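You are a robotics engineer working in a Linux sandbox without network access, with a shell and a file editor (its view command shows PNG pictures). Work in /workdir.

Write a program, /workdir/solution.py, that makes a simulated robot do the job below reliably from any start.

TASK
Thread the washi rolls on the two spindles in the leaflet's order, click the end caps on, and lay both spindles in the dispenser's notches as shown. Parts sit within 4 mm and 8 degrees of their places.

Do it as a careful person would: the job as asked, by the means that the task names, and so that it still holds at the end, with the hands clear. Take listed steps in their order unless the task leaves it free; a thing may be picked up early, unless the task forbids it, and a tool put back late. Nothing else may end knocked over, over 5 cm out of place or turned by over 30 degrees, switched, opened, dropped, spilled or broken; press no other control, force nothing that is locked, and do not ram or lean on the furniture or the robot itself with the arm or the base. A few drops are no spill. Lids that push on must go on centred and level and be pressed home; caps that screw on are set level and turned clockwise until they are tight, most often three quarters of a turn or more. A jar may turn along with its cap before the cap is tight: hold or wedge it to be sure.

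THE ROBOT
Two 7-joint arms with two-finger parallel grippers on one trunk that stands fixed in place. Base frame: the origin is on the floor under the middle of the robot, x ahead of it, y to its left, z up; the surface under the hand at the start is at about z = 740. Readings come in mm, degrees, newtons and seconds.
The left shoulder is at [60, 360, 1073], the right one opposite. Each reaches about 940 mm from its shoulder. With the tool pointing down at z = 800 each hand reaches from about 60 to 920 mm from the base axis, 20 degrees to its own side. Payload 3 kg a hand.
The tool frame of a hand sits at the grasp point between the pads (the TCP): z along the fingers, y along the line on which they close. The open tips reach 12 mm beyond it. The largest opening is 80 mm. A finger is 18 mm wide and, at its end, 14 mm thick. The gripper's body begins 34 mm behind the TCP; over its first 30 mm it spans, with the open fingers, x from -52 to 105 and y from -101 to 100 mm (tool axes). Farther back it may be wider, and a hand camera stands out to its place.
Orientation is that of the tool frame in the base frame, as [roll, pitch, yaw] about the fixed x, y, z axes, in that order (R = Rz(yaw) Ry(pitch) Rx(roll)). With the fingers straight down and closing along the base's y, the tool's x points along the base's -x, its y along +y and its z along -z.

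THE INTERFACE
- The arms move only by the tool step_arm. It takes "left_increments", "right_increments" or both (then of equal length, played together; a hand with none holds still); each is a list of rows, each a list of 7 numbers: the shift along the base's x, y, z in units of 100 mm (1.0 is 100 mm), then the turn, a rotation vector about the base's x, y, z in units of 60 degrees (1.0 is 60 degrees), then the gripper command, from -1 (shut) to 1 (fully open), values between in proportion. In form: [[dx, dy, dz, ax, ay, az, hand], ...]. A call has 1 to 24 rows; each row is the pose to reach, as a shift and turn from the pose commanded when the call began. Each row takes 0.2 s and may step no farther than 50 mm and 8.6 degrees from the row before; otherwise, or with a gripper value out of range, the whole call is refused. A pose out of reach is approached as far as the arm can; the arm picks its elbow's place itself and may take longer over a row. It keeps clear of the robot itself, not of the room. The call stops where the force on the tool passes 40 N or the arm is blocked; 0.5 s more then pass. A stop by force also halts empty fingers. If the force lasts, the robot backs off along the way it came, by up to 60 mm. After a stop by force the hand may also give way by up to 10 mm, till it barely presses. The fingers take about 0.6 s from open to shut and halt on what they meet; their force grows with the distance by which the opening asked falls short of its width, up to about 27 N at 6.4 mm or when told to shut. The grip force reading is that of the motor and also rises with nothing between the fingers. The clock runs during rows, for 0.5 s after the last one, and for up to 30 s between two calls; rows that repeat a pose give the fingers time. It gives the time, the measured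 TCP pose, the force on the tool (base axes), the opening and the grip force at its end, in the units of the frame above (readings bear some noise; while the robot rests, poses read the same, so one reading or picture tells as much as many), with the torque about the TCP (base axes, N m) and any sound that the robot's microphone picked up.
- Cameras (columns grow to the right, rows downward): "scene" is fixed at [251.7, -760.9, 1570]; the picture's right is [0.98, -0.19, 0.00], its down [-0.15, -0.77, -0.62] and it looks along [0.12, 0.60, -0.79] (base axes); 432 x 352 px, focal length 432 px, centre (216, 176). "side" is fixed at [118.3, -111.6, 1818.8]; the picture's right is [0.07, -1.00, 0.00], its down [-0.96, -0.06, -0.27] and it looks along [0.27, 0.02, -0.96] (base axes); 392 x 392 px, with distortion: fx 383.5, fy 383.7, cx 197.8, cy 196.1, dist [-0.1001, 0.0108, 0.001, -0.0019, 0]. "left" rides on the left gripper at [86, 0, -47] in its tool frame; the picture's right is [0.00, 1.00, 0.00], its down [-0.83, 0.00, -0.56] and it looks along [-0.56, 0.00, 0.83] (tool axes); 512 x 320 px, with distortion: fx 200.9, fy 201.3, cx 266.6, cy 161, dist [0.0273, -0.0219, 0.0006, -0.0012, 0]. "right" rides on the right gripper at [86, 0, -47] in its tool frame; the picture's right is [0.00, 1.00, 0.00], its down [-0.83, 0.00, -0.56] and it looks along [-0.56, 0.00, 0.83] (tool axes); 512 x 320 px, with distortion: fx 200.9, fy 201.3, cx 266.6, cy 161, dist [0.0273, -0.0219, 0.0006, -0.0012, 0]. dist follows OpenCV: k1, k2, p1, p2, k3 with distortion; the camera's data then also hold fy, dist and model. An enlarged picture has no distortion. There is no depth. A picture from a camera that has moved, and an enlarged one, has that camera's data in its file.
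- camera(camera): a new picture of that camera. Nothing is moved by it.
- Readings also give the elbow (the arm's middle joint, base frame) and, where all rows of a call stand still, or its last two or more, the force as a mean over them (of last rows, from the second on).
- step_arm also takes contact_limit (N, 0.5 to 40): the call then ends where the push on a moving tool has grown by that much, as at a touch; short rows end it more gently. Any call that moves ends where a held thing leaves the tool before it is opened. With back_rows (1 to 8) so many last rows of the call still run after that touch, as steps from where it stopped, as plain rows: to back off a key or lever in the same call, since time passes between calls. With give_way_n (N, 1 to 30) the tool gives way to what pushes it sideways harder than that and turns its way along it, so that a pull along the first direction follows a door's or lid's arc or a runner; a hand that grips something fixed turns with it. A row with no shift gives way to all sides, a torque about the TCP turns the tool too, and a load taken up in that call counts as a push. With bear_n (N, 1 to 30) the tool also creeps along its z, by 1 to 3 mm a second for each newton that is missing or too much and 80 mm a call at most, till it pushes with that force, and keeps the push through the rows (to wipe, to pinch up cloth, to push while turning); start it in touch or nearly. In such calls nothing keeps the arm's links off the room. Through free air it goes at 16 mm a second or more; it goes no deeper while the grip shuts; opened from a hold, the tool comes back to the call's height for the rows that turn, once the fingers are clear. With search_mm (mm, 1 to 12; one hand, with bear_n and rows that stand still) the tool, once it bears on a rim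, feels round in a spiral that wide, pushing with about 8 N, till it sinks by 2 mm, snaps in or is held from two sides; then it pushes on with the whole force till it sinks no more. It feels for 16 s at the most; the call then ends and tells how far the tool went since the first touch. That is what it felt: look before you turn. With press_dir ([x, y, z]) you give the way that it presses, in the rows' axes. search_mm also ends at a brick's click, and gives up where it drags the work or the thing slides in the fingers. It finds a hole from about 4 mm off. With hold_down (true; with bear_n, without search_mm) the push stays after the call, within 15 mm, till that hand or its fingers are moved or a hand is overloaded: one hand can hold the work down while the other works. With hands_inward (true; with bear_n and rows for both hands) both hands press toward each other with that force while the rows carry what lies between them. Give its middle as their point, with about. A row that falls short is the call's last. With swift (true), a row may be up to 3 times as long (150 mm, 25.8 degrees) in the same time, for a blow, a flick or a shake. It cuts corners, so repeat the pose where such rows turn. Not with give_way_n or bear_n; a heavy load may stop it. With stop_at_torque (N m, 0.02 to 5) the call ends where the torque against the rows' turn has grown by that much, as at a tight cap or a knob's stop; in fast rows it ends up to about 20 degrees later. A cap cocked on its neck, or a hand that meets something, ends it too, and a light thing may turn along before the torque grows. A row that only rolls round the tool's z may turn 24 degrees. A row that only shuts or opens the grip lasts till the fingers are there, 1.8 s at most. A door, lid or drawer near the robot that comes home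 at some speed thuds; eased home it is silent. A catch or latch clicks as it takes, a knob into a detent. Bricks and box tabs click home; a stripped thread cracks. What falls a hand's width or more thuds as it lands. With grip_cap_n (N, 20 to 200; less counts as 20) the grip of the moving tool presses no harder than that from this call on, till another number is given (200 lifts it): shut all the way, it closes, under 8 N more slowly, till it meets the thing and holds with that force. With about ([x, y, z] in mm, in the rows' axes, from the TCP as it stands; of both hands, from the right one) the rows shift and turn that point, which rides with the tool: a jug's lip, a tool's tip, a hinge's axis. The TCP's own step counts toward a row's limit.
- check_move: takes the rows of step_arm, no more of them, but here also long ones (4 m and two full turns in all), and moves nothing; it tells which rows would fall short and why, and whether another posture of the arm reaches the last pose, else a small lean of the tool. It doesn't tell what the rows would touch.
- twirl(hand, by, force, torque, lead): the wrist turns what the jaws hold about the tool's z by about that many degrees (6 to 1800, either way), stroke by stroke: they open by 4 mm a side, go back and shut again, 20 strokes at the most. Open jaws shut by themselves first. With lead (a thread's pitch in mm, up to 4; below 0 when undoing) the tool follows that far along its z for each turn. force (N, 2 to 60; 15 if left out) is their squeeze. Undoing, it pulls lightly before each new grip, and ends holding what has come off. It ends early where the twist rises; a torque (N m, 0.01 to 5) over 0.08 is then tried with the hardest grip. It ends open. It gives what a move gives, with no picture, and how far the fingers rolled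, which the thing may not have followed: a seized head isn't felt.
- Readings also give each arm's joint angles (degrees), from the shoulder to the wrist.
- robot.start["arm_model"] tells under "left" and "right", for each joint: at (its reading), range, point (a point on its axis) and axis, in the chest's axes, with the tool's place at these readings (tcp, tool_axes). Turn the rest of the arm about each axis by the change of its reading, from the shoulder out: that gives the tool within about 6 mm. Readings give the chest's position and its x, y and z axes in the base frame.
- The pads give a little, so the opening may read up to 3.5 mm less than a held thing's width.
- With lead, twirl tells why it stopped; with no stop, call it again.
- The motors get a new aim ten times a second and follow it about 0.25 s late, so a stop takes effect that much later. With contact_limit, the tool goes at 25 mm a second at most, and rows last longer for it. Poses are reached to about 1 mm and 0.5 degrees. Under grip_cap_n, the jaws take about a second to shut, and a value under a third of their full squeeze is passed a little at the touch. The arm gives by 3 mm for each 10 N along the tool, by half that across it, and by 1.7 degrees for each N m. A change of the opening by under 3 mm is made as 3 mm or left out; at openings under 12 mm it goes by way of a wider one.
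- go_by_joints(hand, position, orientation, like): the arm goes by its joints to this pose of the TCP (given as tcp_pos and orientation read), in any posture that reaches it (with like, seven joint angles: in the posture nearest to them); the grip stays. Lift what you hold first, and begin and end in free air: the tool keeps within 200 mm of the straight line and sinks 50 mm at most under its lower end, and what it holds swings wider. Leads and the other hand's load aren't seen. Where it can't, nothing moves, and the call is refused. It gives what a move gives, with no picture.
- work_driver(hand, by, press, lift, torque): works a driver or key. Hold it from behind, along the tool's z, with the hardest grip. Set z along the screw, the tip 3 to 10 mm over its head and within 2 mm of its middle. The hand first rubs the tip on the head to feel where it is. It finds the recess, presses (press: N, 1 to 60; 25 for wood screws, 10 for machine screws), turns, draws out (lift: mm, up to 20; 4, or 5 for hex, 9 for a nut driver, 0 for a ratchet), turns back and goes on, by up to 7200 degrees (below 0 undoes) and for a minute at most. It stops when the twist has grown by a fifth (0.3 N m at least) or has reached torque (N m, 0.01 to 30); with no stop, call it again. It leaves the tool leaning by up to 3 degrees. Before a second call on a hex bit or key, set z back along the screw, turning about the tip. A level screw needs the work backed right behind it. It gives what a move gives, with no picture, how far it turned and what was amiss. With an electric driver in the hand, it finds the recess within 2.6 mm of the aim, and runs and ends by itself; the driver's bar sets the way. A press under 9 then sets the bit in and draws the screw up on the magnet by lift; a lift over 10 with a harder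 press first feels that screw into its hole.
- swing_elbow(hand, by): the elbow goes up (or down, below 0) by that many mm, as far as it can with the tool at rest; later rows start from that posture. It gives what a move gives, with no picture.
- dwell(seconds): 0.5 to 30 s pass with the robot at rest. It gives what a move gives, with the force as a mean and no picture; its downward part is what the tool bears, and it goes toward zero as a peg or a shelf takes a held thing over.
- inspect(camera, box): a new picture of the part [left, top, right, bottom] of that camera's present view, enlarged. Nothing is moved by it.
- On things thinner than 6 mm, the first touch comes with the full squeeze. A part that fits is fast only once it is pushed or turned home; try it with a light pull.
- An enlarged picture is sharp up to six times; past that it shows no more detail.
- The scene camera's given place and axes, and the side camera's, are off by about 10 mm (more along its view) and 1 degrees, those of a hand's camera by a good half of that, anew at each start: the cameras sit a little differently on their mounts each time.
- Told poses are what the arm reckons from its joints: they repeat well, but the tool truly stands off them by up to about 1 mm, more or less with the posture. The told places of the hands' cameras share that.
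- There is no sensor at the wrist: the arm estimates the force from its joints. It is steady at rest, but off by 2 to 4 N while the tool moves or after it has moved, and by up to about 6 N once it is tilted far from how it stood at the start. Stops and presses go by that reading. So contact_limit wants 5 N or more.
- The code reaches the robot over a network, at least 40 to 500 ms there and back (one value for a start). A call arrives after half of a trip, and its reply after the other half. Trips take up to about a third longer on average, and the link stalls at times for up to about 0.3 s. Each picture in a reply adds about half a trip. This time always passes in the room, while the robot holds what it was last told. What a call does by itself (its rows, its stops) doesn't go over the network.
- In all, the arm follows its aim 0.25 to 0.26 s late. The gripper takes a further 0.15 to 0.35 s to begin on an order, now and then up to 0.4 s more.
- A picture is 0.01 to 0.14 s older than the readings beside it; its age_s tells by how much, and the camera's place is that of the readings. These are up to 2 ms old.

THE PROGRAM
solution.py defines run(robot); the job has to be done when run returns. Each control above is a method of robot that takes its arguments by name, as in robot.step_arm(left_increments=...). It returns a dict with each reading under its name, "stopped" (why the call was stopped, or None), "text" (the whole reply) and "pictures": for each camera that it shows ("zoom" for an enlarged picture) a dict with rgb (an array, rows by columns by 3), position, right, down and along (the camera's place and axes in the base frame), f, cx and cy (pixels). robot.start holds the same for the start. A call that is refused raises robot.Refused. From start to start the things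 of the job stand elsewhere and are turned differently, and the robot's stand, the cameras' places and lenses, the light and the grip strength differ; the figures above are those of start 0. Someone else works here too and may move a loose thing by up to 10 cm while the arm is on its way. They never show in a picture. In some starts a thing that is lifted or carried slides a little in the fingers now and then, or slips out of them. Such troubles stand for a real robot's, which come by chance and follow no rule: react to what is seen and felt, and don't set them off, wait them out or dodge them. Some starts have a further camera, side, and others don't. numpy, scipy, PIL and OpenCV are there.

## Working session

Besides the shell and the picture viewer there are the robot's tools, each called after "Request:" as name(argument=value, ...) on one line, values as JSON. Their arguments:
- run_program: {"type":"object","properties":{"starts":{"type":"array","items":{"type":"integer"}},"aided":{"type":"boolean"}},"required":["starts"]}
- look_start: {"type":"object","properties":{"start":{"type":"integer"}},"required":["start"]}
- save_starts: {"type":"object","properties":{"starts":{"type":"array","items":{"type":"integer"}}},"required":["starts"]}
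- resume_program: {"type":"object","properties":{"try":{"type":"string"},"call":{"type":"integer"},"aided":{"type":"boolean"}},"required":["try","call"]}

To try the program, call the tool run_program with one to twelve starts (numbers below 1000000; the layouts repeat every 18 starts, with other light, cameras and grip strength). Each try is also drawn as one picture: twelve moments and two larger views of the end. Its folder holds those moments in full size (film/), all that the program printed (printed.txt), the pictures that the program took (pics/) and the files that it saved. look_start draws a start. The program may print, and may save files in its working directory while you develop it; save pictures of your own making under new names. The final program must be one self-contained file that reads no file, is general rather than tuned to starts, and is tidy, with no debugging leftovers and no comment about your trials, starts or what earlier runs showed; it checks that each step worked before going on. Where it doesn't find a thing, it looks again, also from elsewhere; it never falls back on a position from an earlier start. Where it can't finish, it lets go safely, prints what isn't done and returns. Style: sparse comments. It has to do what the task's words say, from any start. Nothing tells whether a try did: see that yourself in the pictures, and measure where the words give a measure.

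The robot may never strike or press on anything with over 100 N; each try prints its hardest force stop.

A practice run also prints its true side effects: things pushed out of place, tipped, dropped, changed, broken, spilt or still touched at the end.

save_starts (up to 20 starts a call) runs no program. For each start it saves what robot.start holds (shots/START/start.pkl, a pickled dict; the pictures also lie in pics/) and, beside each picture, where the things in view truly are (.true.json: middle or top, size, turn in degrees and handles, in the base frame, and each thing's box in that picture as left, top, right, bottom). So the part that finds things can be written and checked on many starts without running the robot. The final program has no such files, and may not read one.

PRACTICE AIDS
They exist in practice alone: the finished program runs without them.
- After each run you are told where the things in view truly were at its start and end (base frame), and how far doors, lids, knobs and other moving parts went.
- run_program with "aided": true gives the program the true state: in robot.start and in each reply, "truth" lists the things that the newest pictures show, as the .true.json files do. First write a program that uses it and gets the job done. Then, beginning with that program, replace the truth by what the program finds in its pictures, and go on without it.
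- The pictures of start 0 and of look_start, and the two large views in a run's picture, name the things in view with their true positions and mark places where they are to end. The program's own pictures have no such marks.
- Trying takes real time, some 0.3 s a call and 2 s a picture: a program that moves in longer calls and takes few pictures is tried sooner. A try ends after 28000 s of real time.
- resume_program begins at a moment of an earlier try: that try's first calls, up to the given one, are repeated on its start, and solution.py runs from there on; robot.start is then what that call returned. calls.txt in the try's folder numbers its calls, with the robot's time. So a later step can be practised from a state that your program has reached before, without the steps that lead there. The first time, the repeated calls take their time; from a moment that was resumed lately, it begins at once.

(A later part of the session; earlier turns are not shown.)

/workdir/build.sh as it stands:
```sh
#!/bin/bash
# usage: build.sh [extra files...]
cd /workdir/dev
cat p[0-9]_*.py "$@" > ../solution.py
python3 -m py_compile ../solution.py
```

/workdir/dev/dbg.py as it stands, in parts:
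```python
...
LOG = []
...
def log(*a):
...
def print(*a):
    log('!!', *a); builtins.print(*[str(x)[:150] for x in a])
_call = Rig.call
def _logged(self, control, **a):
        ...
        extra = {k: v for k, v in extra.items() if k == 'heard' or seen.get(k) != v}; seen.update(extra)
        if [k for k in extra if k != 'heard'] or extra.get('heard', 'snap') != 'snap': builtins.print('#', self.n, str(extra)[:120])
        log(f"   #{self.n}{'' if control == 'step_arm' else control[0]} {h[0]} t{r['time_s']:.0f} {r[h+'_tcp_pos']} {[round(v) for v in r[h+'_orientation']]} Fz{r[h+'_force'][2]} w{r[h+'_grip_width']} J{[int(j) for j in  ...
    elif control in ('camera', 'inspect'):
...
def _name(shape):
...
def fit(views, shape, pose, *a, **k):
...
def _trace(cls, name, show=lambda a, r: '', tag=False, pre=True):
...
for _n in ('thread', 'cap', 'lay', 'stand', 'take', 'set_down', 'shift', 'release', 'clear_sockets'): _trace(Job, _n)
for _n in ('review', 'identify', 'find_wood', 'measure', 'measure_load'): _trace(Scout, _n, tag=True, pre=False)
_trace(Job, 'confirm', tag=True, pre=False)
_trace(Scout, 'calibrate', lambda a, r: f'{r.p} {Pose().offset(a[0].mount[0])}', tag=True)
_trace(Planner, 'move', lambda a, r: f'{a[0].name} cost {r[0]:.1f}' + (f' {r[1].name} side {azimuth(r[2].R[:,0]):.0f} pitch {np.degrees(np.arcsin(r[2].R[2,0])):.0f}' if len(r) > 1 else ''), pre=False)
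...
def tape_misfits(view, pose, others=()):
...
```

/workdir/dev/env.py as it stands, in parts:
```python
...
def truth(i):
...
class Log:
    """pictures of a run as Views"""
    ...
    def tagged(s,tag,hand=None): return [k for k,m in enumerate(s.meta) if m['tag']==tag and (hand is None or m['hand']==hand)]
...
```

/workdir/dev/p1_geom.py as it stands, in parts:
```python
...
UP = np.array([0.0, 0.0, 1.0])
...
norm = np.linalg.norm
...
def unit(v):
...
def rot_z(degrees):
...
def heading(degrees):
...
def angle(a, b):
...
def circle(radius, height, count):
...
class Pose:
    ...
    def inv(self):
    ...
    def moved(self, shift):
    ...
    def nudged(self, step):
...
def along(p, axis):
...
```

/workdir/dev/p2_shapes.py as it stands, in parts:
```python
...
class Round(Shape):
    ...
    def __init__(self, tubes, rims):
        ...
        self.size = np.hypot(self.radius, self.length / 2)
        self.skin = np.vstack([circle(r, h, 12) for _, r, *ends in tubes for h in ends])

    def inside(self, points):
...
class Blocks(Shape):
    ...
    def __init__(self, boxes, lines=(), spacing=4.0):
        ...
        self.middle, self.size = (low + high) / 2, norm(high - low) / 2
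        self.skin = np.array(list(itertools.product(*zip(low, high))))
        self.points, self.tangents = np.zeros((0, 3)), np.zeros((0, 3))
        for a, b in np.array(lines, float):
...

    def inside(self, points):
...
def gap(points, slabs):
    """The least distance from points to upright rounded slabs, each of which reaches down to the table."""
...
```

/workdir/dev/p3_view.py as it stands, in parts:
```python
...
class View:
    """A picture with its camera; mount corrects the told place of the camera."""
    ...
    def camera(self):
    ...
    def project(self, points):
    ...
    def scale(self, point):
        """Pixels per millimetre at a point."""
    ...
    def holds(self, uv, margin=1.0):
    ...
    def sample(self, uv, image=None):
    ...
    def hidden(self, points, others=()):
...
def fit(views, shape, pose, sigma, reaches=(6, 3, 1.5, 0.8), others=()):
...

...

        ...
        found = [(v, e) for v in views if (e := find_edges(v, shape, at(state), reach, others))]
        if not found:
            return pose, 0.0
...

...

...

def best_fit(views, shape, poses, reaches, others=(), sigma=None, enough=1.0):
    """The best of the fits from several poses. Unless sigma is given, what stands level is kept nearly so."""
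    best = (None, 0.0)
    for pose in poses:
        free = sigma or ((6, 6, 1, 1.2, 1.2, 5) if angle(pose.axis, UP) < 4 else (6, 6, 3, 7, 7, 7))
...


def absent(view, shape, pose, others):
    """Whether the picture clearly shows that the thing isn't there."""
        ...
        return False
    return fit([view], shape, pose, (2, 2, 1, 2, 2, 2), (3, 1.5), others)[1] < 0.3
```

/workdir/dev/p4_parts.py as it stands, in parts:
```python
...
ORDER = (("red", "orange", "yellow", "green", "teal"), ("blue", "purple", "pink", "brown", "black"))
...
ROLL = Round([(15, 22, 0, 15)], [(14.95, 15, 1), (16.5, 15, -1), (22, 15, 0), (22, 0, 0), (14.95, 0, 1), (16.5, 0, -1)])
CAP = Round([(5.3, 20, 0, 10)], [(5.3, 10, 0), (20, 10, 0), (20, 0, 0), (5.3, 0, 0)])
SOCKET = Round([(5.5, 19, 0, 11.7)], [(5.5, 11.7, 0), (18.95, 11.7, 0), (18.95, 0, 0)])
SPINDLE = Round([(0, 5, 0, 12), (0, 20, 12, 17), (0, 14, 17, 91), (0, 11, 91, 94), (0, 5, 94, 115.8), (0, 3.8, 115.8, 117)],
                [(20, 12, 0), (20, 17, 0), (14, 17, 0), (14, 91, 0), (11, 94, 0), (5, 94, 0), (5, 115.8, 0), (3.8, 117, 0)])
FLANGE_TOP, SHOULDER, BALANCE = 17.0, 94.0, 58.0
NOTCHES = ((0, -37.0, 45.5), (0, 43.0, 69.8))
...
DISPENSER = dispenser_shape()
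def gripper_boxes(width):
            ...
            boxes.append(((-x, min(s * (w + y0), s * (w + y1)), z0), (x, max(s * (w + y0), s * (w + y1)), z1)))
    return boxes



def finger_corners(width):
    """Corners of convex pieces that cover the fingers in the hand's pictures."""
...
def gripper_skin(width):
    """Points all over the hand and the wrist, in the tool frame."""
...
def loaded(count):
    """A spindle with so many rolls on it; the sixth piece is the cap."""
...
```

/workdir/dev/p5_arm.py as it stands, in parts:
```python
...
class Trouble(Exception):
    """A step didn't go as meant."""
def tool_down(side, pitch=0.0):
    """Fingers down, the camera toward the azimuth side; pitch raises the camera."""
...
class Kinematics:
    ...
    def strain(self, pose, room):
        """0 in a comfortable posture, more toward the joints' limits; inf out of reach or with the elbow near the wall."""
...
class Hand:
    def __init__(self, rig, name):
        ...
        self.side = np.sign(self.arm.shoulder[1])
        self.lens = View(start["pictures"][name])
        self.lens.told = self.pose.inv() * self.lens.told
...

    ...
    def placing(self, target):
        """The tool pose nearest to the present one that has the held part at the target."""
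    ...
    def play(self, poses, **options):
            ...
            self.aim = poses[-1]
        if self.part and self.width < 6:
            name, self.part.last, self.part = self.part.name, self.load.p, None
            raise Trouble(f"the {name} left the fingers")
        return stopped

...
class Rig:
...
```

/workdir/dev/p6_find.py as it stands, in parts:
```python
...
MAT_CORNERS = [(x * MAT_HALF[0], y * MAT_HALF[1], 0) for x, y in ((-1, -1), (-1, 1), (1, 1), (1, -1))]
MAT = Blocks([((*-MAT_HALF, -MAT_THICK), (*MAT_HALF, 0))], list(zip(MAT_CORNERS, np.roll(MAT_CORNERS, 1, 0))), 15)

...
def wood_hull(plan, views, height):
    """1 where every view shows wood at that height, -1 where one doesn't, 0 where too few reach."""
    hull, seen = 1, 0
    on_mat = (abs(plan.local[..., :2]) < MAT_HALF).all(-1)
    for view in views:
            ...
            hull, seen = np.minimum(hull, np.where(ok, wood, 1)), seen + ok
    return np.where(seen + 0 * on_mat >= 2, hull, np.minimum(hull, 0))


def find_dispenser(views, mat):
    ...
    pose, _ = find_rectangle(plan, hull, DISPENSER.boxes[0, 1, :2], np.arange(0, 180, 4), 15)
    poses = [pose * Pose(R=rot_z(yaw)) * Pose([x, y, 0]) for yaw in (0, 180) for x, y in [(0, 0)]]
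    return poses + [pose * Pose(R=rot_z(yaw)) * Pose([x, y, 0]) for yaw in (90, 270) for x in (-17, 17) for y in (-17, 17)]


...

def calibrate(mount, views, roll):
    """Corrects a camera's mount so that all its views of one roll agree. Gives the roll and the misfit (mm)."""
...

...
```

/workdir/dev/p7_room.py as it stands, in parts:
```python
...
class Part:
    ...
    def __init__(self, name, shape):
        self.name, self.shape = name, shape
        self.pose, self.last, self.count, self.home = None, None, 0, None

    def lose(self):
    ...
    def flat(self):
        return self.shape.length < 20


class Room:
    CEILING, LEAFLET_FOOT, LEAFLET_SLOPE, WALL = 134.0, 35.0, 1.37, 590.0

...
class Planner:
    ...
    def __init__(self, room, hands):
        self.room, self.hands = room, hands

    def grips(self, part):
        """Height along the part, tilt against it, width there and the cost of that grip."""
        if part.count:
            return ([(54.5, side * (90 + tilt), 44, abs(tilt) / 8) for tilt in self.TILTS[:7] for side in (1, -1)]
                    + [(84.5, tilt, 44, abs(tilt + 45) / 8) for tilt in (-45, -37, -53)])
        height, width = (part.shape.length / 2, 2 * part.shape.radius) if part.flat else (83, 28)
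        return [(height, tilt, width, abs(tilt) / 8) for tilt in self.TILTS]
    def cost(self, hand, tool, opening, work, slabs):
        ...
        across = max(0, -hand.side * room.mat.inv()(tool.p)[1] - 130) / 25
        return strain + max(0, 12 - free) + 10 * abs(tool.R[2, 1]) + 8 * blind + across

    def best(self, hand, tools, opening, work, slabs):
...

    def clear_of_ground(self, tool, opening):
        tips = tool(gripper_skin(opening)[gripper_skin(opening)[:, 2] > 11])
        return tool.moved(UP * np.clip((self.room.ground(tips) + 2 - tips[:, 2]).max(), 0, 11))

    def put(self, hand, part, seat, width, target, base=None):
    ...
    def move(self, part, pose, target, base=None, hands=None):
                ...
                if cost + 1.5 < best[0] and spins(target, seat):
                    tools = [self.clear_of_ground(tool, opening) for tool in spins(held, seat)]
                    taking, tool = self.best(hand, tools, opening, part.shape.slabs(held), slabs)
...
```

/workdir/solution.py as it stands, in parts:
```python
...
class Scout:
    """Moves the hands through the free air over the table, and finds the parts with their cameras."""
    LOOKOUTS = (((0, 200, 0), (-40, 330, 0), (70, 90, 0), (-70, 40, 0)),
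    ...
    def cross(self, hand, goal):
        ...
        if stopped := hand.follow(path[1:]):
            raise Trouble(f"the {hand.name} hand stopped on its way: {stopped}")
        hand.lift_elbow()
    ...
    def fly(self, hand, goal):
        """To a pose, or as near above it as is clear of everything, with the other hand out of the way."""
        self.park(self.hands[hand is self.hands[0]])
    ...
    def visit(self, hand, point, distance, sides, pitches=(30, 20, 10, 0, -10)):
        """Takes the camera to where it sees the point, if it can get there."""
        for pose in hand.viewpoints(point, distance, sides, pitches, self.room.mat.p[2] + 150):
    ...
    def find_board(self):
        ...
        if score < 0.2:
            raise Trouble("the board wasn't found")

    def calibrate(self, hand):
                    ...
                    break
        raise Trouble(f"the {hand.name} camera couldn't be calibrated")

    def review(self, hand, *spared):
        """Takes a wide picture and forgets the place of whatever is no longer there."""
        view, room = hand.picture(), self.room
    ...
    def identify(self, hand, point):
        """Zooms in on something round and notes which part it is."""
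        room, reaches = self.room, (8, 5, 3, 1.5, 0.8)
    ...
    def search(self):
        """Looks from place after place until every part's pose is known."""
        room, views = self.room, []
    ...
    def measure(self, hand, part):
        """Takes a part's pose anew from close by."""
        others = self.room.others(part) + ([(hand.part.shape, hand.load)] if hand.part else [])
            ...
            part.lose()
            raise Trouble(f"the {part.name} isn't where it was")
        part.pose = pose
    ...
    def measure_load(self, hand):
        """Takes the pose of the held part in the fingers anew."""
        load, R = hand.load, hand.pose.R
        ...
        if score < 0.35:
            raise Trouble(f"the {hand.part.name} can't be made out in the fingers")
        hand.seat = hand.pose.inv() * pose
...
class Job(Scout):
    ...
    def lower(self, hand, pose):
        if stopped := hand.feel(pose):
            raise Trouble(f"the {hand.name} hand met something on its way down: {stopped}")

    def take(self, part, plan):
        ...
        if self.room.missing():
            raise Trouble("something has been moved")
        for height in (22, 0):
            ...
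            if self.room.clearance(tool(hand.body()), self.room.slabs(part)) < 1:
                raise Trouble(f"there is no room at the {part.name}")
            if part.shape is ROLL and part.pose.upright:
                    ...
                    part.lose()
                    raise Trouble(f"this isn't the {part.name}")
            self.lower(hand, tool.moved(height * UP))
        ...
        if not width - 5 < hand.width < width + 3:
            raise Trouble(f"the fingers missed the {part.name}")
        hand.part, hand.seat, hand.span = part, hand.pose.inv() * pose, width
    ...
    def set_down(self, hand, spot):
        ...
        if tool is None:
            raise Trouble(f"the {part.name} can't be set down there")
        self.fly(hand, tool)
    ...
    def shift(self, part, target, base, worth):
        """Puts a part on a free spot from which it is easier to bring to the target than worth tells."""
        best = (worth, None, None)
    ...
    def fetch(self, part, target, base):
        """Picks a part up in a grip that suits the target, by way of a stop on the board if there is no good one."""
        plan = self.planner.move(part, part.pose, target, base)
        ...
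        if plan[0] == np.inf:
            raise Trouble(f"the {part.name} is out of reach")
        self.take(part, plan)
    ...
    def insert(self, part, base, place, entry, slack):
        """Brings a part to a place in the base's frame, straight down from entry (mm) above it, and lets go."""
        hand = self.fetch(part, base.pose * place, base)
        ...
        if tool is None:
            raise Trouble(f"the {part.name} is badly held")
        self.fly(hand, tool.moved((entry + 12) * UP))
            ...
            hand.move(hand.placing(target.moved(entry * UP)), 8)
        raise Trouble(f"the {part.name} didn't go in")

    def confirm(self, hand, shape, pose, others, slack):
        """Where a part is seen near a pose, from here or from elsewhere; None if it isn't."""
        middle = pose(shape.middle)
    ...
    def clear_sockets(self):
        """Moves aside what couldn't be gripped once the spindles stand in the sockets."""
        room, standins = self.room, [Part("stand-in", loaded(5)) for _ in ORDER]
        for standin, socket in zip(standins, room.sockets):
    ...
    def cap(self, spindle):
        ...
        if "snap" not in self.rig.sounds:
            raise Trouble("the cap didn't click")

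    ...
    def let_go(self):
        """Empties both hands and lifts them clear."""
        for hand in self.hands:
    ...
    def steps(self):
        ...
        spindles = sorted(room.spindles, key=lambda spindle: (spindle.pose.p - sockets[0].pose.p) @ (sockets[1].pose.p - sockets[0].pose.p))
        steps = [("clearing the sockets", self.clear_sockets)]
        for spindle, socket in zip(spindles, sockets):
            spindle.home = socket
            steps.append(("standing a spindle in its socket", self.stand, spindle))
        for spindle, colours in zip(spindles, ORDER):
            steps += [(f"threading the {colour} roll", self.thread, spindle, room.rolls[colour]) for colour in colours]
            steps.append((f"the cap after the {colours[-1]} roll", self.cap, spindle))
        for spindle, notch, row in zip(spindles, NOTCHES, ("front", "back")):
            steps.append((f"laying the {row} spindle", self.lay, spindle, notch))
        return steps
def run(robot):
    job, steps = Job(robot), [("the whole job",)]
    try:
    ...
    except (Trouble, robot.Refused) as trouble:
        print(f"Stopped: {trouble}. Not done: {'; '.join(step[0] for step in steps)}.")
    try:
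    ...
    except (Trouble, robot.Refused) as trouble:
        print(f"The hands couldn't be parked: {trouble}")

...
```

View /workdir/v/a.png

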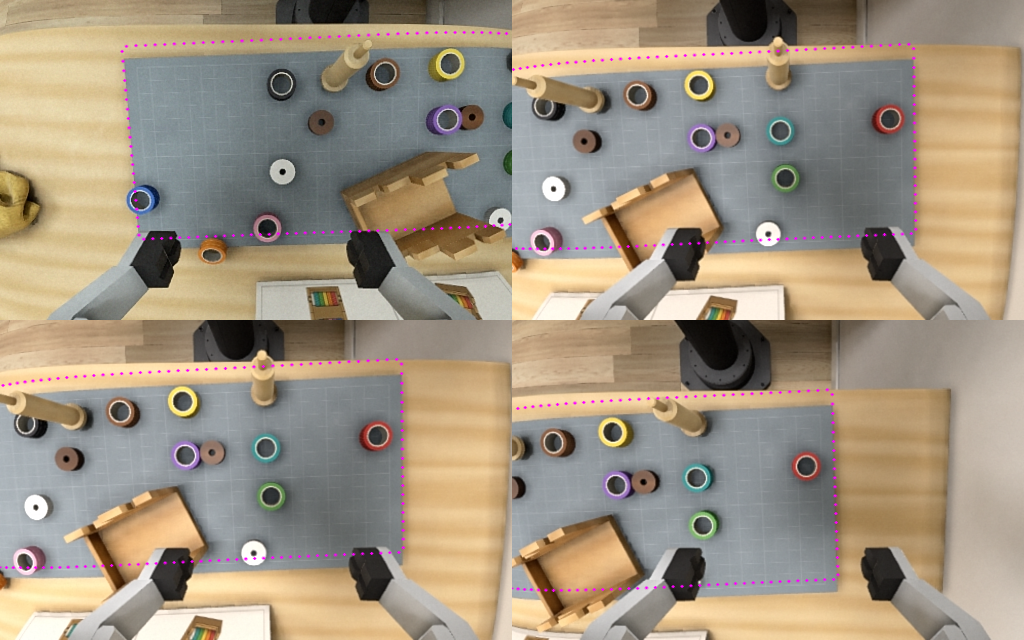

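```bash
cd /workdir/dev; python3 - <<'E'
def sub(f,a,b,n=1):
    s=open(f).read(); assert s.count(a)>=1,(f,a); open(f,'w').write(s.replace(a,b) if n==0 else s.replace(a,b,n))
# shapes: convex pieces
sub('p2_shapes.py','''        self.skin = np.vstack([circle(r, h, 12) for _, r, *ends in tubes for h in ends])
''','''        self.pieces = np.array([np.vstack([circle(r, h, 12) for h in ends]) for _, r, *ends in tubes])
        self.skin = np.vstack(self.pieces)
''')
sub('p2_shapes.py','''        self.skin = np.array(list(itertools.product(*zip(low, high))))
''','''        self.pieces = np.array([list(itertools.product(*box.T)) for box in self.boxes])
        self.skin = np.array(list(itertools.product(*zip(low, high))))
''')
sub('p3_view.py','''


def best_fit''','''

def best_fit''')
sub('p3_view.py','''others)[1] < 0.3
''','''others)[1] < 0.3

''')
sub('p4_parts.py','''    return boxes



''','''    return boxes


''')
sub('p5_arm.py','''        if self.part and self.width < 6:
            name, self.part.last, self.part = self.part.name, self.load.p, None
            raise Trouble(f"the {name} left the fingers")
''','''        if self.part and (self.width < 5 or "left the tool" in str(stopped)):
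            name, self.part.last, self.part = self.part.name, self.pose.p, None
            raise Trouble(f"the {name} left the fingers")
''')
sub('p6_find.py','''    hull, seen = 1, 0
''','''    hull, seen = 1, np.zeros(plan.points.shape[:2])
''')
sub('p6_find.py','seen + 0 * on_mat >= 2','seen >= 2')
sub('p6_find.py','''    poses = [pose * Pose(R=rot_z(yaw)) * Pose([x, y, 0]) for yaw in (0, 180) for x, y in [(0, 0)]]
''','''    poses = [pose * Pose(R=rot_z(yaw)) for yaw in (0, 180)]
''')
sub('p6_find.py','''def calibrate(mount''','''def strangeness(view, mat, known):
    """1 where a picture shows something small that isn't known, -1 at bare table, board or dispenser, else 0."""
    def pixels(points):
        return view.project(points).round().astype(np.int32)

    labels = np.ones((view.height, view.width), np.uint8)
    cv2.fillPoly(labels, [pixels(mat(MAT.points))], 2)
    near = cv2.dilate((labels == 2).astype(np.uint8), np.ones((31, 31), np.uint8)) > 0
    for shape, pose in sorted(known, key=lambda t: t[0] is not DISPENSER):
        for piece in shape.pieces:
            cv2.fillConvexPoly(labels, cv2.convexHull(pixels(pose(piece))), 3 * (shape is DISPENSER))
    labels[(cv2.morphologyEx(labels, cv2.MORPH_GRADIENT, np.ones((4, 4), np.uint8)) > 0) | (view.free < 1)] = 0
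    shade, field = np.log(view.smooth + 10), np.zeros(labels.shape, np.float32)
    for label, limits in ((1, (0.16, 0.4, -0.45)), (2, (0.14, 0.4, -0.6)), (3, (0.25, 0.7, -1.1))):
        if (near & (labels == label)).any():
            change = shade[labels == label] - np.median(shade[near & (labels == label)], 0)
            light = change.mean(1, keepdims=True)
            odd = (np.c_[norm(change - light, axis=1), light, light] / limits).max(1)
            field[labels == label] = np.clip(3 * (odd - 1), -1, 1)
    return field - cv2.morphologyEx(field.clip(0), cv2.MORPH_OPEN, np.ones((48, 48), np.uint8))


def find_fallen(views, fields, shape, places):
    """The pose, about one of the places, in which a shape best covers what is strange in the pictures, and how well."""
    def merit(points):
        return np.mean([view.sample(view.project(points), field) for view, field in zip(views, fields)], 0)

    random = np.random.default_rng(len(views))
    body = random.uniform(-1, 1, (2000, 3)) * [shape.radius, shape.radius, shape.length / 2]
    body = body[shape.inside(body + shape.middle)][:80]
    middles = places[np.argsort(-merit(places[None])[0])[:200].repeat(10)]
    turns = Rotation.from_quat(random.normal(size=(len(middles), 4)))
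    for spread in np.geomspace(10, 0.7, 12):
        middles = middles + random.normal(0, spread, middles.shape)
        turns = Rotation.from_rotvec(random.normal(0, spread / shape.size, middles.shape)) * turns
        scores = merit(middles[:, None] + body @ turns.inv().as_matrix()).mean(1)
        best = np.argsort(-scores)[:200].repeat(10)
        middles, turns = middles[best], turns[best]
    axis = turns[0].apply(UP)
    return along(middles[0] - axis * shape.length / 2, axis), scores.max()


def calibrate(mount''')
sub('p7_room.py','''        self.pose, self.last, self.count, self.home = None, None, 0, None
''','''        self.pose, self.last, self.goal, self.socket = None, None, None, None
        self.count, self.alarms = 0, 0
''')
sub('p7_room.py','''        return self.shape.length < 20
''','''        return self.shape.length < 20

    def sits(self, pose, slack=4):
        return norm(self.pose(self.shape.middle) - pose(self.shape.middle)) < slack and angle(self.pose.axis, pose.axis) < 8
''')
sub('p7_room.py','''        self.room, self.hands = room, hands
''','''        self.room, self.hands, self.failed = room, hands, []
''')
sub('p7_room.py','''        if part.count:
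''','''        if part.count > 5:
''')
sub('p7_room.py','''(part.shape.length / 2, 2 * part.shape.radius) if part.flat else (83, 28)''','''(part.shape.length / 2, 2 * part.shape.radius) if part.flat else (106, 10) if part.count else (86, 28)''')
sub('p7_room.py','''        return strain + max(0, 12 - free) + 10 * abs(tool.R[2, 1]) + 8 * blind + across
''','''        tried = sum(norm(tool.p - other.p) < 15 and angle(tool.R[:, 0], other.R[:, 0]) < 25 for other in self.failed)
        return strain + max(0, 12 - free) + 10 * abs(tool.R[2, 1]) + 8 * blind + across + 10 * tried
''')
sub('p7_room.py','''    def clear_of_ground(self, tool, opening):
        tips = tool(gripper_skin(opening)[gripper_skin(opening)[:, 2] > 11])
        return tool.moved(UP * np.clip((self.room.ground(tips) + 2 - tips[:, 2]).max(), 0, 11))
''','''    def clear_of_ground(self, tool, opening, slabs):
        """The pose raised, by a little at most, so that the fingertips clear what the part lies on."""
        tips = tool(gripper_skin(opening)[gripper_skin(opening)[:, 2] > 11])
        lift = np.clip((self.room.ground(tips) + 2 - tips[:, 2]).max(), 0, 11)
        return tool.moved(UP * next((z for z in (lift, lift + 3, lift + 6) if z < 12 and gap(tips + z * UP, slabs) > 3), lift))
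''')
sub('p7_room.py','self.clear_of_ground(tool, opening) for','self.clear_of_ground(tool, opening, slabs) for')
E
cat > p8_job.py <<'E'


# ---------------------------------------------------------------- looking round

class Scout:
    """Moves the hands through the free air over the table, and finds the parts with their cameras."""
    LOOKOUTS = (((0, 200, 0), (-40, 330, 0), (70, 90, 0), (-70, 40, 0)),
                ((90, 320, -45), (-130, 220, 45), (120, 170, 50), (20, 40, -55), (-60, 420, 20), (-190, 90, 0)))

    def __init__(self, robot):
        self.rig = Rig(robot)
        self.hands = self.rig.hands
        mat, score = find_mat([View(robot.start["pictures"][name]) for name in ("scene", "left", "right")])
        self.room, self.sure = Room(mat), score > 0.25

    def cross(self, hand, goal):
        body = hand.body()
        hand.rise(self.room.raised(hand.aim, body).p[2])
        path = [self.room.raised(pose, body) for pose in hand.route(self.room.raised(goal, body))]
        if stopped := hand.follow(path[1:]):
            raise Trouble(f"the {hand.name} hand stopped on its way: {stopped}")
        hand.lift_elbow()

    def park(self, hand):
        if not hand.parked:
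            self.cross(hand, self.room.berth(hand.side))
            hand.straighten()
            hand.parked = True

    def fly(self, hand, goal):
        """To a pose, or as near above it as is clear of everything, with the other hand out of the way."""
        self.park(self.hands[hand is self.hands[0]])
        self.cross(hand, goal)

    def visit(self, hand, point, distance, sides, pitches=(30, 20, 10, 0, -10)):
        """Takes the camera to where it sees the point, if it can get there."""
        for pose in hand.viewpoints(point, distance, sides, pitches, self.room.mat.p[2] + 150):
            if self.room.clearance(pose(hand.body()), []) > 20 and hand.arm.strain(pose, self.room) < 8:
                self.fly(hand, pose)
                return True
        return False

    def close_ups(self, shape, pose):
        """Enlarged pictures of a place, from one side after the other."""
        middle = pose(shape.middle)
        for hand in sorted(self.hands, key=lambda hand: norm(middle - hand.arm.shoulder) + 150 * hand.parked):
            for turned in (55, -55, 0):
                sides = [hand.inward(middle) + turned * k for k in (1, 1.5, 0.5)]
                if self.visit(hand, middle, 200, sides, (10, 0, 20, -10, 30)) and (view := hand.zoom(pose(shape.skin), 22)):
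                    yield view

    def lookouts(self, hands):
        return [(hand, self.room.mat([x, y * hand.side, 0]), 180 + lean * hand.side)
                for places in self.LOOKOUTS for hand in hands for x, y, lean in places]

    def find_board(self):
        views = []
        for hand, y in itertools.product(self.hands, (300, 100)):
            self.cross(hand, Pose([560, y * hand.side, 1100], tool_down(180, 20)))
            views.append(hand.picture())
            self.cross(hand, Pose([560, 330 * hand.side, 1100], tool_down(180)))
        self.room.mat, score = find_mat(views + [View(self.rig.call("camera", camera="scene")["pictures"]["scene"])])
        if score < 0.2:
            raise Trouble("the board wasn't found")

    def calibrate(self, hand):
        """Finds how the camera sits on the hand from one roll seen from many sides. Gives its height and a wide picture."""
        mat = self.room.mat
        for _, point, side in self.lookouts([hand]):
            if not self.visit(hand, point, 330, [side]):
                continue
            wide = hand.picture()
            discs = [p for score, p in find_discs(wide, mat) if score > 0.45]
            for p in sorted(discs, key=lambda p: norm(p - point) + 300 * (abs(mat.inv()(p)[:2]) > MAT_HALF - 40).any())[:5]:
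                views = [hand.zoom(p, 45)]
                roll, score = fit(views, ROLL, Pose(p), (10, 10, 10, 4, 4, 1), (8, 5, 3, 1.5, 0.8)) if views[0] else (None, 0)
                if score > 0.55:
                    inward = hand.inward(p)
                    for turned, pitch, distance in ((95, 30, 200), (95, -10, 300), (40, 10, 200), (-40, -10, 200), (-95, 30, 300), (-95, 0, 200)):
                        pitches = sorted((30, 20, 10, 0, -10), key=lambda other: abs(other - pitch))
                        if self.visit(hand, p, distance, [inward + turned, inward + 0.6 * turned], pitches):
                            views.append(hand.zoom(p + 8 * UP, 45))
                    roll, error = calibrate(hand.mount, [view for view in views if view], roll)
                    if error < 0.8 and angle(roll.axis, UP) < 5:
                        return roll.p[2], wide
                    break
        raise Trouble(f"the {hand.name} camera couldn't be calibrated")

    def review(self, hand, *spared):
        """Takes a wide picture and forgets the place of whatever is no longer there."""
        view, room = hand.picture(), self.room
        for part in room.parts:
            if part.pose and part.alarms < 3 and part not in (*room.sockets, *spared):
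                others = room.others(part)
                if absent(view, part.shape, part.pose, others) and (zoom := hand.zoom(part.pose(part.shape.skin), 14)):
                    if fit([zoom], part.shape, part.pose, (3, 3, 2, 3, 3, 3), (5, 3, 1.5, 0.8), others)[1] < 0.3:
                        part.alarms += 1
                        part.lose()
        return view

    def confirm(self, hand, shape, pose, others, slack):
        """Where a part is seen near a pose, from here or from elsewhere; None if it isn't."""
        here = [hand.zoom(pose(shape.skin), 14)] if hand else []
        for view in itertools.chain(filter(None, here), itertools.islice(self.close_ups(shape, pose), 2)):
            seen, score = fit([view], shape, pose, (2, 2, 2, 2, 2, 2), (3, 2, 1, 0.8), others)
            if score > 0.4 and norm(seen(shape.middle) - pose(shape.middle)) < slack:
                return seen
        return None

    def identify(self, hand, point):
        """Zooms in on something round and notes which part it is."""
        room, reaches = self.room, (8, 5, 3, 1.5, 0.8)
        view, others = hand.zoom(point + 8 * UP, 42), room.others()
        if not view:
            return
        pose, score = best_fit([view], ROLL, room.rests(point), reaches, others)
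        if score > 0.5:
            misfits = tape_misfits(view, pose, others)
            kind = [room.rolls[min(misfits, key=misfits.get)]]
        else:
            blue = face_colour(view, Pose(point), 12, 11)[2] / np.median(view.rgb[..., 2])
            kind = room.caps if blue > 1.15 else room.sockets if blue < 0.75 else []
            pose, score = best_fit([view], kind[0].shape, room.rests(point), reaches, others) if kind else (None, 0)
        kind = [part for part in kind if part in room.parts and (part.pose is None or part not in room.sockets)]
        if kind and score > 0.5:
            min(kind, key=lambda part: norm(part.pose.p - point) if part.pose else 0).pose = pose

    def find_wood(self, views):
        room, reaches = self.room, (12, 8, 5, 3, 1.5)

        def settle(part, poses, reaches):
            near = sorted(views, key=lambda view: -view.scale(poses[0].p) * view.holds(view.project(poses[0].p), 20))[:4]
            pose, score = best_fit(near, part.shape, poses, reaches, room.others(), enough=0.6)
            if score > 0.45:
                part.pose = pose

        if room.dispenser.pose is None:
            settle(room.dispenser, find_dispenser(views, room.mat), reaches)
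        if any(not part.count for part in room.missing(room.spindles)):
            for pose in find_spindles(views, room.mat):
                lost = [part for part in room.missing(room.spindles) if not part.count]
                if lost and gap(pose([UP * 30]), room.slabs()) > 10:
                    settle(lost[0], [pose], reaches[2:])

    def recover(self, part, views, tried):
        """Looks for a part that may lie any way up, or on other things."""
        room, shape, others = self.room, part.shape, self.room.others()
        places = room.mat(np.random.default_rng(len(views)).uniform([-215, -540, 0], [215, 540, 110], (300000, 3)))
        places = places[norm((places - part.last)[:, :2], axis=1) < 60 * len(views)]
        for other in tried:
            places = places[norm(places - other, axis=1) > 35]
        guess, merit = find_fallen(views, [strangeness(view, room.mat, others) for view in views], shape, places[:32000])
        if merit < 0.15:
            return
        tried.append(guess(shape.middle))
        zooms = list(itertools.islice(self.close_ups(shape, guess), 2))
        guesses = [guess] if part.flat else [guess, flipped(shape, guess)]
        starts = [pose * Pose([0, 0, z]) for z in (0, 7, -7) for pose in guesses]
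        pose, score = best_fit(zooms, shape, starts, (10, 6, 4, 2, 1, 0.8), others, (8, 8, 8, 15, 15, 15), 0.75)
        if score > 0.45:
            if shape is ROLL:
                view = max(zooms, key=lambda view: abs(unit(view.camera.p - pose.p) @ pose.axis))
                misfits = tape_misfits(view, pose if (view.camera.p - pose.p) @ pose.axis > 0 else flipped(shape, pose), others)
                part = room.rolls[min((colour for colour in misfits if room.rolls[colour] in room.missing()), key=misfits.get)]
            part.pose = flipped(shape, pose) if part.flat and pose.axis[2] < 0 else pose

    def check_goals(self):
        """A missing part that was last near where it should go may have got there."""
        for part in self.room.missing():
            if part.goal and part.goal[0].pose:
                goal = part.goal[0].pose * part.goal[1]
                if norm((goal(part.shape.middle) - part.last)[:2]) < 110:
                    part.pose = self.confirm(None, part.shape, goal, self.room.others(), 4)

    def search(self):
        """Looks from place after place until every part's pose is known."""
        room, views, tried = self.room, [], []
        self.check_goals()
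        lookouts = self.lookouts(self.hands)
        if lasts := [part.last for part in room.missing() if part.last is not None]:
            lookouts.sort(key=lambda t: norm((t[1] - lasts[0])[:2]) + 0.2 * norm(t[0].arm.shoulder - lasts[0]))
        for hand, point, side in lookouts:
            if not room.missing():
                break
            if not self.visit(hand, point, 330, [side]):
                continue
            views.append(self.review(hand))
            for _, p in find_discs(views[-1], room.mat):
                known = gap(p[None] + 5 * UP, room.slabs()) < 5 or views[-1].hidden(p[None] + 13 * UP, room.others())[0]
                if not known and room.mat.inv()(p)[0] < MAT_HALF[0] + 70:
                    self.identify(hand, p)
            if len(views) >= 3:
                self.find_wood(views)
                for part in room.missing():
                    if part.pose is None and part.last is not None and part is not room.dispenser:
                        self.recover(part, views, tried)
        if room.missing():
            raise Trouble("not found: " + ", ".join(part.name for part in room.missing()))
        return views

    def survey(self):
        if not self.sure:
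            self.find_board()
        heights, views = zip(*(self.calibrate(hand) for hand in self.hands[::-1]))
        mat, level = find_mat(views)[0], (20, 20, 0.01, 0.01, 0.01, 2)
        mat.p[2] = np.mean(heights)
        self.room.mat = fit(views, MAT, mat, level, (10, 5, 2))[0]
        self.room.mat = fit([*views, *self.search()], MAT, self.room.mat, level, (10, 5, 2))[0]

    def measure(self, hand, part):
        """Takes a part's pose anew from close by."""
        others = self.room.others(part) + ([(hand.part.shape, hand.load)] if hand.part else [])
        view = hand.zoom(part.pose(part.shape.skin), 10)
        starts = [part.pose] + [part.pose.moved(7 * heading(a)) for a in (0, 90, 180, 270)]
        pose, score = best_fit([view], part.shape, starts, (4, 2, 1, 0.8), others, enough=0.55) if view else (None, 0)
        if score < 0.35:
            if part not in self.room.sockets:
                part.lose()
            raise Trouble(f"the {part.name} isn't where it was")
        part.pose = pose
        return view

    def measure_load(self, hand):
        """Takes the pose of the held part in the fingers anew."""
        load, R = hand.load, hand.pose.R
        view = hand.zoom(load(hand.part.shape.skin), 12)
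        grasp = Pose(hand.pose.p)
        starts = [grasp.nudged(np.r_[R @ [x, 0, z], tilt * R[:, 1]]) * grasp.inv() * load
                  for tilt in (0, 12, -12, 25, -25) for x, z in ((0, 0), (0, 6), (6, 0), (-6, 0), (0, -6))]
        pose, score = best_fit([view], hand.part.shape, starts, (4, 2, 1, 0.8), self.room.others(), (4, 4, 4, 7, 7, 7), 0.58)
        if score < 0.35:
            raise Trouble(f"the {hand.part.name} can't be made out in the fingers")
        hand.seat = hand.pose.inv() * pose


# ---------------------------------------------------------------- the job

class Job(Scout):
    def __init__(self, robot):
        super().__init__(robot)
        self.planner = Planner(self.room, self.hands)

    def lower(self, hand, pose, early=0):
        """Down to a pose; a touch is borne only on the last millimetres (early)."""
        if stopped := hand.feel(pose):
            if norm(hand.pose.p - pose.p) > early:
                self.planner.failed.append(pose)
                raise Trouble(f"the {hand.name} hand met something on its way down: {stopped}")
            hand.move(hand.aim.moved(1.5 * UP))

    def take(self, part, plan):
        _, hand, tool, held, width = plan
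        part.pose, seat, hand.opening = held, tool.inv() * held, width + 14.0
        self.fly(hand, tool.moved(40 * UP))
        self.review(hand, part)
        if self.room.missing():
            raise Trouble("something has been moved")
        slabs = self.room.slabs(part)
        for height in (22, 0):
            view = self.measure(hand, part)
            tool = self.planner.clear_of_ground(part.pose * seat.inv(), width + 14, slabs)
            if self.room.clearance(tool(hand.body()), slabs) < 1:
                raise Trouble(f"there is no room at the {part.name}")
            if part.shape is ROLL and part.pose.upright:
                misfits = tape_misfits(view, part.pose, self.room.others(part))
                if self.room.rolls[min(misfits, key=misfits.get)] is not part:
                    part.lose()
                    raise Trouble(f"this isn't the {part.name}")
            self.lower(hand, tool.moved(height * UP), 0 if height else 10)
        hand.grip(0)
        pose = part.pose
        part.lose()
        if not width - 5 < hand.width < width + 3:
            self.planner.failed.append(tool)
            raise Trouble(f"the fingers missed the {part.name}")
        hand.part, hand.seat, hand.span = part, hand.pose.inv() * pose, width
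        hand.move(hand.aim.moved(20 * UP), 10)

    def release(self, hand):
        part, pose = hand.part, hand.load
        hand.part, part.pose = None, pose
        hand.grip(hand.span + 10)
        hand.move(hand.aim.moved(20 * UP), 10)
        hand.rise(self.room.raised(hand.aim, hand.body()).p[2])

    def set_down(self, hand, spot):
        part = hand.part
        tool = self.planner.put(hand, part, hand.seat, hand.span, spot)[1]
        if tool is None:
            raise Trouble(f"the {part.name} can't be set down there")
        self.fly(hand, tool)
        with contextlib.suppress(Trouble):
            self.measure_load(hand)
        self.lower(hand, hand.placing(spot.moved(12 * UP)), 25)
        hand.feel(hand.placing(spot.moved(-3 * UP)), 6, 3)
        self.release(hand)

    def shift(self, part, target, base, worth):
        """Puts a part on a free spot from which it is easier to bring to the target than worth tells."""
        best = (worth, None, None)
        for tried, spot in enumerate(self.planner.spots(part, (part.pose.p + target.p) / 2)[:60]):
            if (plan := self.planner.move(part, part.pose, spot))[0] < best[0]:
                best = min(best, (plan[0] + self.planner.move(part, spot, target, base)[0], plan, spot), key=lambda t: t[0])
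            if best[1] and best[0] < 6 + tried:
                break
        if best[1]:
            self.take(part, best[1])
            self.set_down(best[1][1], best[2])

    def fetch(self, part, target, base):
        """Picks a part up in a grip that suits the target, by way of a stop on the board if there is no good one."""
        plan = self.planner.move(part, part.pose, target, base)
        if plan[0] > 25:
            self.shift(part, target, base, min(plan[0] - 8, 80))
            plan = self.planner.move(part, part.pose, target, base)
        if plan[0] == np.inf:
            raise Trouble(f"the {part.name} is out of reach")
        self.take(part, plan)
        return plan[1]

    def insert(self, part, base, place, entry, slack):
        """Brings a part to a place in the base's frame, straight down from entry (mm) above it, and lets go."""
        hand = self.fetch(part, base.pose * place, base)
        tool = self.planner.put(hand, part, hand.seat, hand.span, base.pose * place, base)[1]
        if tool is None:
            raise Trouble(f"the {part.name} is badly held")
        self.fly(hand, tool.moved((entry + 12) * UP))
        for _ in range(4):
            for _ in range(2):
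                self.measure_load(hand)
                self.measure(hand, base)
                self.lower(hand, hand.placing((base.pose * place).moved(entry * UP)))
            target = base.pose * place
            hand.feel(hand.placing(target.moved(-1.5 * UP)), 7, 4)
            self.measure_load(hand)
            if (hand.load(part.shape.middle) - target(part.shape.middle))[2] < slack:
                self.release(hand)
                return hand
            hand.move(hand.placing(target.moved(entry * UP)), 8)
        raise Trouble(f"the {part.name} didn't go in")

    def bring(self, part, base, place, entry, slack, fall=0):
        """Sees to it that a part is at a place in the base's frame; it is let go fall (mm) above it."""
        part.goal, hand = (base, place), None
        if not part.sits(base.pose * place, slack + 1):
            hand = self.insert(part, base, place.moved(fall * UP), entry - fall, slack)
        if base is self.room.dispenser and hand:
            self.measure(hand, base)
        part.lose()
        part.pose = self.confirm(hand, part.shape, base.pose * place, self.room.others(), slack + 0.5)
        if part.pose is None:
            raise Trouble(f"the {part.name} isn't seen in its place")

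    def clear_sockets(self):
        """Moves aside what couldn't be gripped once the spindles stand in the sockets."""
        room, standins = self.room, [Part("stand-in", loaded(5)) for _ in ORDER]
        for standin, socket in zip(standins, room.sockets):
            standin.pose = socket.pose
        for part in [*room.rolls.values(), *room.caps]:
            if min(norm(part.pose.p - socket.pose.p) for socket in room.sockets) < 130:
                room.parts += standins
                cost = self.planner.move(part, part.pose, part.pose)[0]
                del room.parts[-len(standins):]
                if cost > 24:
                    self.shift(part, part.pose, None, 80)

    def stand(self, spindle):
        if not spindle.sits(spindle.socket.pose):
            self.bring(spindle, spindle.socket, Pose(), 15, 3)

    def add(self, spindle, part):
        self.room.parts.remove(part)
        spindle.count += 1
        spindle.shape = loaded(spindle.count)

    def thread(self, spindle, roll):
        self.stand(spindle)
        rest = FLANGE_TOP + ROLL.length * spindle.count
        self.bring(roll, spindle, Pose(UP * rest), 121 - rest, 3.5, max(77 - rest, 3))
        self.add(spindle, roll)

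    def cap(self, spindle):
        room = self.room
        if spindle.count < 6:
            self.stand(spindle)
            top = spindle.pose(UP * SHOULDER)
            cap = min((cap for cap in room.caps if cap in room.parts), key=lambda cap: norm(cap.pose.p - top))
            self.rig.sounds = ""
            self.bring(cap, spindle, Pose(UP * SHOULDER), 26, 5)
            self.add(spindle, cap)
        for force in (26, 34, 38):
            if "snap" in self.rig.sounds:
                return
            cost, *plan = self.planner.press(spindle)
            if cost == np.inf:
                raise Trouble("the cap is out of reach")
            hand, tool = plan
            hand.opening, grip = 16.0, spindle.pose.inv() * tool
            self.fly(hand, tool)
            self.measure(hand, spindle)
            self.lower(hand, spindle.pose * grip)
            hand.feel((spindle.pose * grip).moved(-24 * UP), force, 2)
            hand.move(spindle.pose * grip, 8)
        if "snap" not in self.rig.sounds:
            raise Trouble("the cap didn't click")

    def lay(self, spindle, notch):
        self.bring(spindle, self.room.dispenser, along(np.array(notch) - [BALANCE, 0, 0], [1, 0, 0]), 37, 3)

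    def let_go(self):
        """Empties both hands and lifts them clear."""
        for hand in self.hands:
            if part := hand.part:
                for spot in self.planner.spots(part, hand.pose.p)[:60]:
                    if hand.part and self.planner.put(hand, part, hand.seat, hand.span, spot)[0] < 25:
                        self.set_down(hand, spot)
            if not hand.parked:
                hand.grip(max(hand.opening, hand.width + 10))
                hand.rise(self.room.raised(hand.aim, hand.body()).p[2])

    def attempt(self, step, *arguments):
        for tries in range(8):
            try:
                if tries:
                    self.let_go()
                self.search()
                return step(*arguments)
            except Trouble as trouble:
                print(trouble)
        raise Trouble("too many tries")

    def steps(self):
        room = self.room
        middle = np.mean([room.rolls[colour].pose.p for colour in ORDER[0]], 0)
        sockets = sorted(room.sockets, key=lambda socket: norm(socket.pose.p - middle))
        spindles = sorted(room.spindles, key=lambda spindle: spindle.pose.p @ (sockets[1].pose.p - sockets[0].pose.p))
        steps = [("clearing the sockets", self.clear_sockets)]
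        for spindle, socket in zip(spindles, sockets):
            spindle.socket = socket
            steps.append(("standing a spindle in its socket", self.stand, spindle))
        for spindle, colours in zip(spindles, ORDER):
            steps += [(f"threading the {colour} roll", self.thread, spindle, room.rolls[colour]) for colour in colours]
            steps.append((f"the cap after the {colours[-1]} roll", self.cap, spindle))
        for spindle, notch, row in zip(spindles, NOTCHES, ("front", "back")):
            steps.append((f"laying the {row} spindle", self.lay, spindle, notch))
        return steps + [("checking the front spindle", self.lay, spindles[0], NOTCHES[0])]


def run(robot):
    job, steps = Job(robot), [("the whole job",)]
    try:
        job.survey()
        steps = job.steps()
        while steps:
            job.attempt(*steps[0][1:])
            steps.pop(0)
    except (Trouble, robot.Refused) as trouble:
        print(f"Stopped: {trouble}. Not done: {'; '.join(step[0] for step in steps)}.")
    try:
        job.let_go()
        for hand in job.hands:
            job.park(hand)
    except (Trouble, robot.Refused) as trouble:
        print(f"The hands couldn't be parked: {trouble}")
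E
python3 - <<'E'
def sub(f,a,b):
    s=open(f).read(); assert a in s,(f,a); open(f,'w').write(s.replace(a,b))
sub('dbg.py',"for _n in ('review', 'identify', 'find_wood', 'measure', 'measure_load')","for _n in ('review', 'identify', 'find_wood', 'measure', 'measure_load', 'confirm', 'recover')")
sub('dbg.py',"_trace(Job, 'confirm', tag=True, pre=False)\n","""_ff = find_fallen
def find_fallen(views, fields, shape, places):
    q, m = _ff(views, fields, shape, places)
    log(f'      fallen {_name(shape)} views{len(views)} mid{q(shape.middle)} ax{q.axis*57.3} merit {m:.2f}')
    LOG[-1].setdefault('fallen', []).append((_name(shape), q.p, q.R, m, [v.k for v in views], ROOM()))
    return q, m
_JOB = []
ROOM = lambda: dict(mat=(_JOB[0].room.mat.p, _JOB[0].room.mat.R), parts=[(x.name, _name(x.shape), x.pose and (x.pose.p, x.pose.R), x.last) for x in _JOB[0].room.parts])
_init = Job.__init__
def _i(self, robot): _JOB[:] = [self]; _init(self, robot)
Job.__init__ = _i
_vi = View.__init__
def _v(self, *a, **k): _vi(self, *a, **k); self.k = len(LOG) - 1
View.__init__ = _v
_att = Job.attempt
def _a(self, step, *a):
    LOG[-1]['room'] = ROOM()
    return _att(self, step, *a)
Job.attempt = _a
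""")
sub('dbg.py',"f'{r.p} {Pose()","f'{r[0]:.1f} {Pose()")
sub('dbg.py',"log('!!', *a); builtins.print(*[str(x)[:150] for x in a])","log('!!', *a); LOG[-1]['room'] = ROOM(); builtins.print(*[str(x).split(': stopped')[0][:70] for x in a])")
sub('dbg.py',"""        if [k for k in extra if k != 'heard'] or extra.get('heard', 'snap') != 'snap': builtins.print('#', self.n, str(extra)[:120])\n""","")
E
cat > torture.py <<'E'

_rng, _dropped = np.random.default_rng(), {}
_call2 = Rig.call
def _torture(self, control, **a):
    hand = next((h for h in self.hands if h.part and f'{h.name}_increments' in a), None)
    if hand and 'contact_limit' not in a:
        key = f'{hand.name}_increments'; rows = a[key]; part = hand.part
        tag = (id(part), part.count)
        chance = .12 if part.flat else .35
        if len(rows) > 3 and _dropped.get(tag, 0) < (2 if part.count else 1) and _rng.random() < chance:
            _dropped[tag] = _dropped.get(tag, 0) + 1
            k = _rng.integers(0, len(rows) - 2)
            rows = rows[:k] + [r[:6] + [(hand.span + 16) / 40 - 1] for r in rows[k:k + 5]]
            log('!! DROP', part.name, part.count)
            _call2(self, control, **{key: rows})
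            r = _call2(self, control, **{key: [[0] * 6 + [rows[-1][6]]] * 3})
            return dict(r, stopped='the held thing left the tool')
    return _call2(self, control, **a)
Rig.call = _torture
E
cd ..; ./build.sh dbg.py torture.py
```

```text
(no output)
```

```bash
cd /workdir/dev; cat > t_fall0.py <<'E'
exec(open('env.py').read())
import time
L=Log('009_start3'); ks=L.tagged('review')[:8]
V=[L.view(k) for k in ks if L.meta[k]['hand']=='left'][:4]
mat=Pose([595,-62,749],rot_z(2.3))
known=[]
for t in truth(3):
    if 'roll' in t['name'] and 'green' not in t['name']: known.append((ROLL,Pose([*t['centre'][:2],749])))
    if 'cap' in t['name']: known.append((CAP,Pose([*t['centre'][:2],749])))
known+= [(DISPENSER,Pose([683,-52,749],rot_z(26))),(SPINDLE,Pose([489,-162,749])),(SOCKET,Pose([546,51,749])),(SOCKET,Pose([554,-178,749]))]
t=time.time(); F=[strangeness(v,mat,known) for v in V]; print(time.time()-t)
places=mat(np.random.default_rng(0).uniform([-215,-540,0],[215,540,110],(300000,3)))
for sh,last in((ROLL,(650,200,0)),(SPINDLE,(470,100,0))):
    t=time.time(); q,m=find_fallen(V,F,sh,places[norm((places-last)[:,:2],axis=1)<180][:32000]); print(q.p,q.axis,m,time.time()-t)
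sheet([(v.rgb*.5+np.stack([f.clip(0),0*f,(-f).clip(0)*.4],-1)*127).astype(np.uint8) for v,f in zip(V,F)],2)
E
python3 t_fall0.py
```

```text
0.14069771766662598
[613.32 144.61 745.85] [0.21 0.07 0.97] 0.8462504 0.6713058948516846
[442.08 141.5  708.15] [ 0.23 -0.1   0.97] 0.93302345 0.7286908626556396
```

View /workdir/v/a.png

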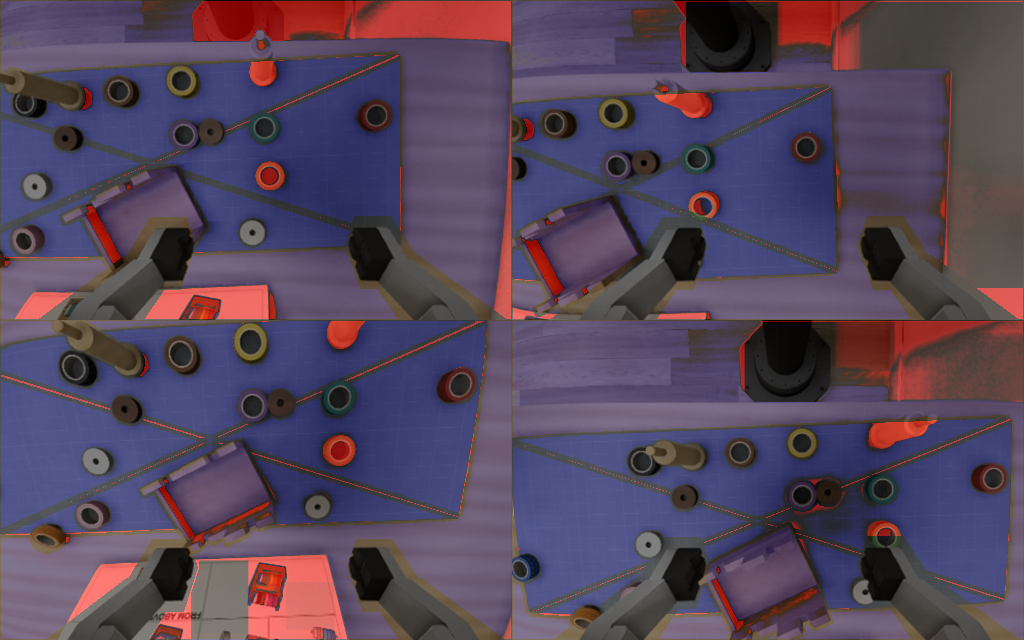

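```bash
cd /workdir/dev; python3 - <<'E'
def sub(f,a,b):
    s=open(f).read(); assert a in s,(f,a); open(f,'w').write(s.replace(a,b))
sub('p6_find.py','np.roll(MAT_CORNERS, 1, 0)','np.roll(MAT_CORNERS, -1, 0)')
sub('p6_find.py','''    labels = np.ones((view.height, view.width), np.uint8)
    cv2.fillPoly(labels, [pixels(mat(MAT.points))], 2)
''','''    labels = np.zeros((view.height, view.width), np.uint8)
    cv2.fillPoly(labels, [pixels(mat(MAT.points * 1.32 - [15, 0, MAT_THICK]))], 1)
    cv2.fillPoly(labels, [pixels(mat(MAT.points))], 2)
''')
sub('p6_find.py','''    return field - cv2.morphologyEx(field.clip(0), cv2.MORPH_OPEN, np.ones((48, 48), np.uint8))
''','''    return field
''')
sub('p6_find.py','something small that','something that')
sub('p6_find.py','''        scores = merit(middles[:, None] + body @ turns.inv().as_matrix()).mean(1)
''','''        points = body @ turns.inv().as_matrix()
        middles[:, 2] = np.maximum(middles[:, 2], TABLE + 5 - points[..., 2].min(1))
        scores = merit(middles[:, None] + points).mean(1)
''')
sub('p8_job.py','[-215, -540, 0], [215, 540, 110]','[-215, -540, 0], [190, 540, 110]')
E
python3 t_fall0.py; cd ..; ./build.sh dbg.py torture.py
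```

```text
0.1071934700012207
[616.01 144.62 749.7 ] [-0.06  0.01  1.  ] 0.8661106 0.9647114276885986
[450.71 141.71 734.98] [ 0.19 -0.09  0.98] 0.77784365 0.928807258605957
```

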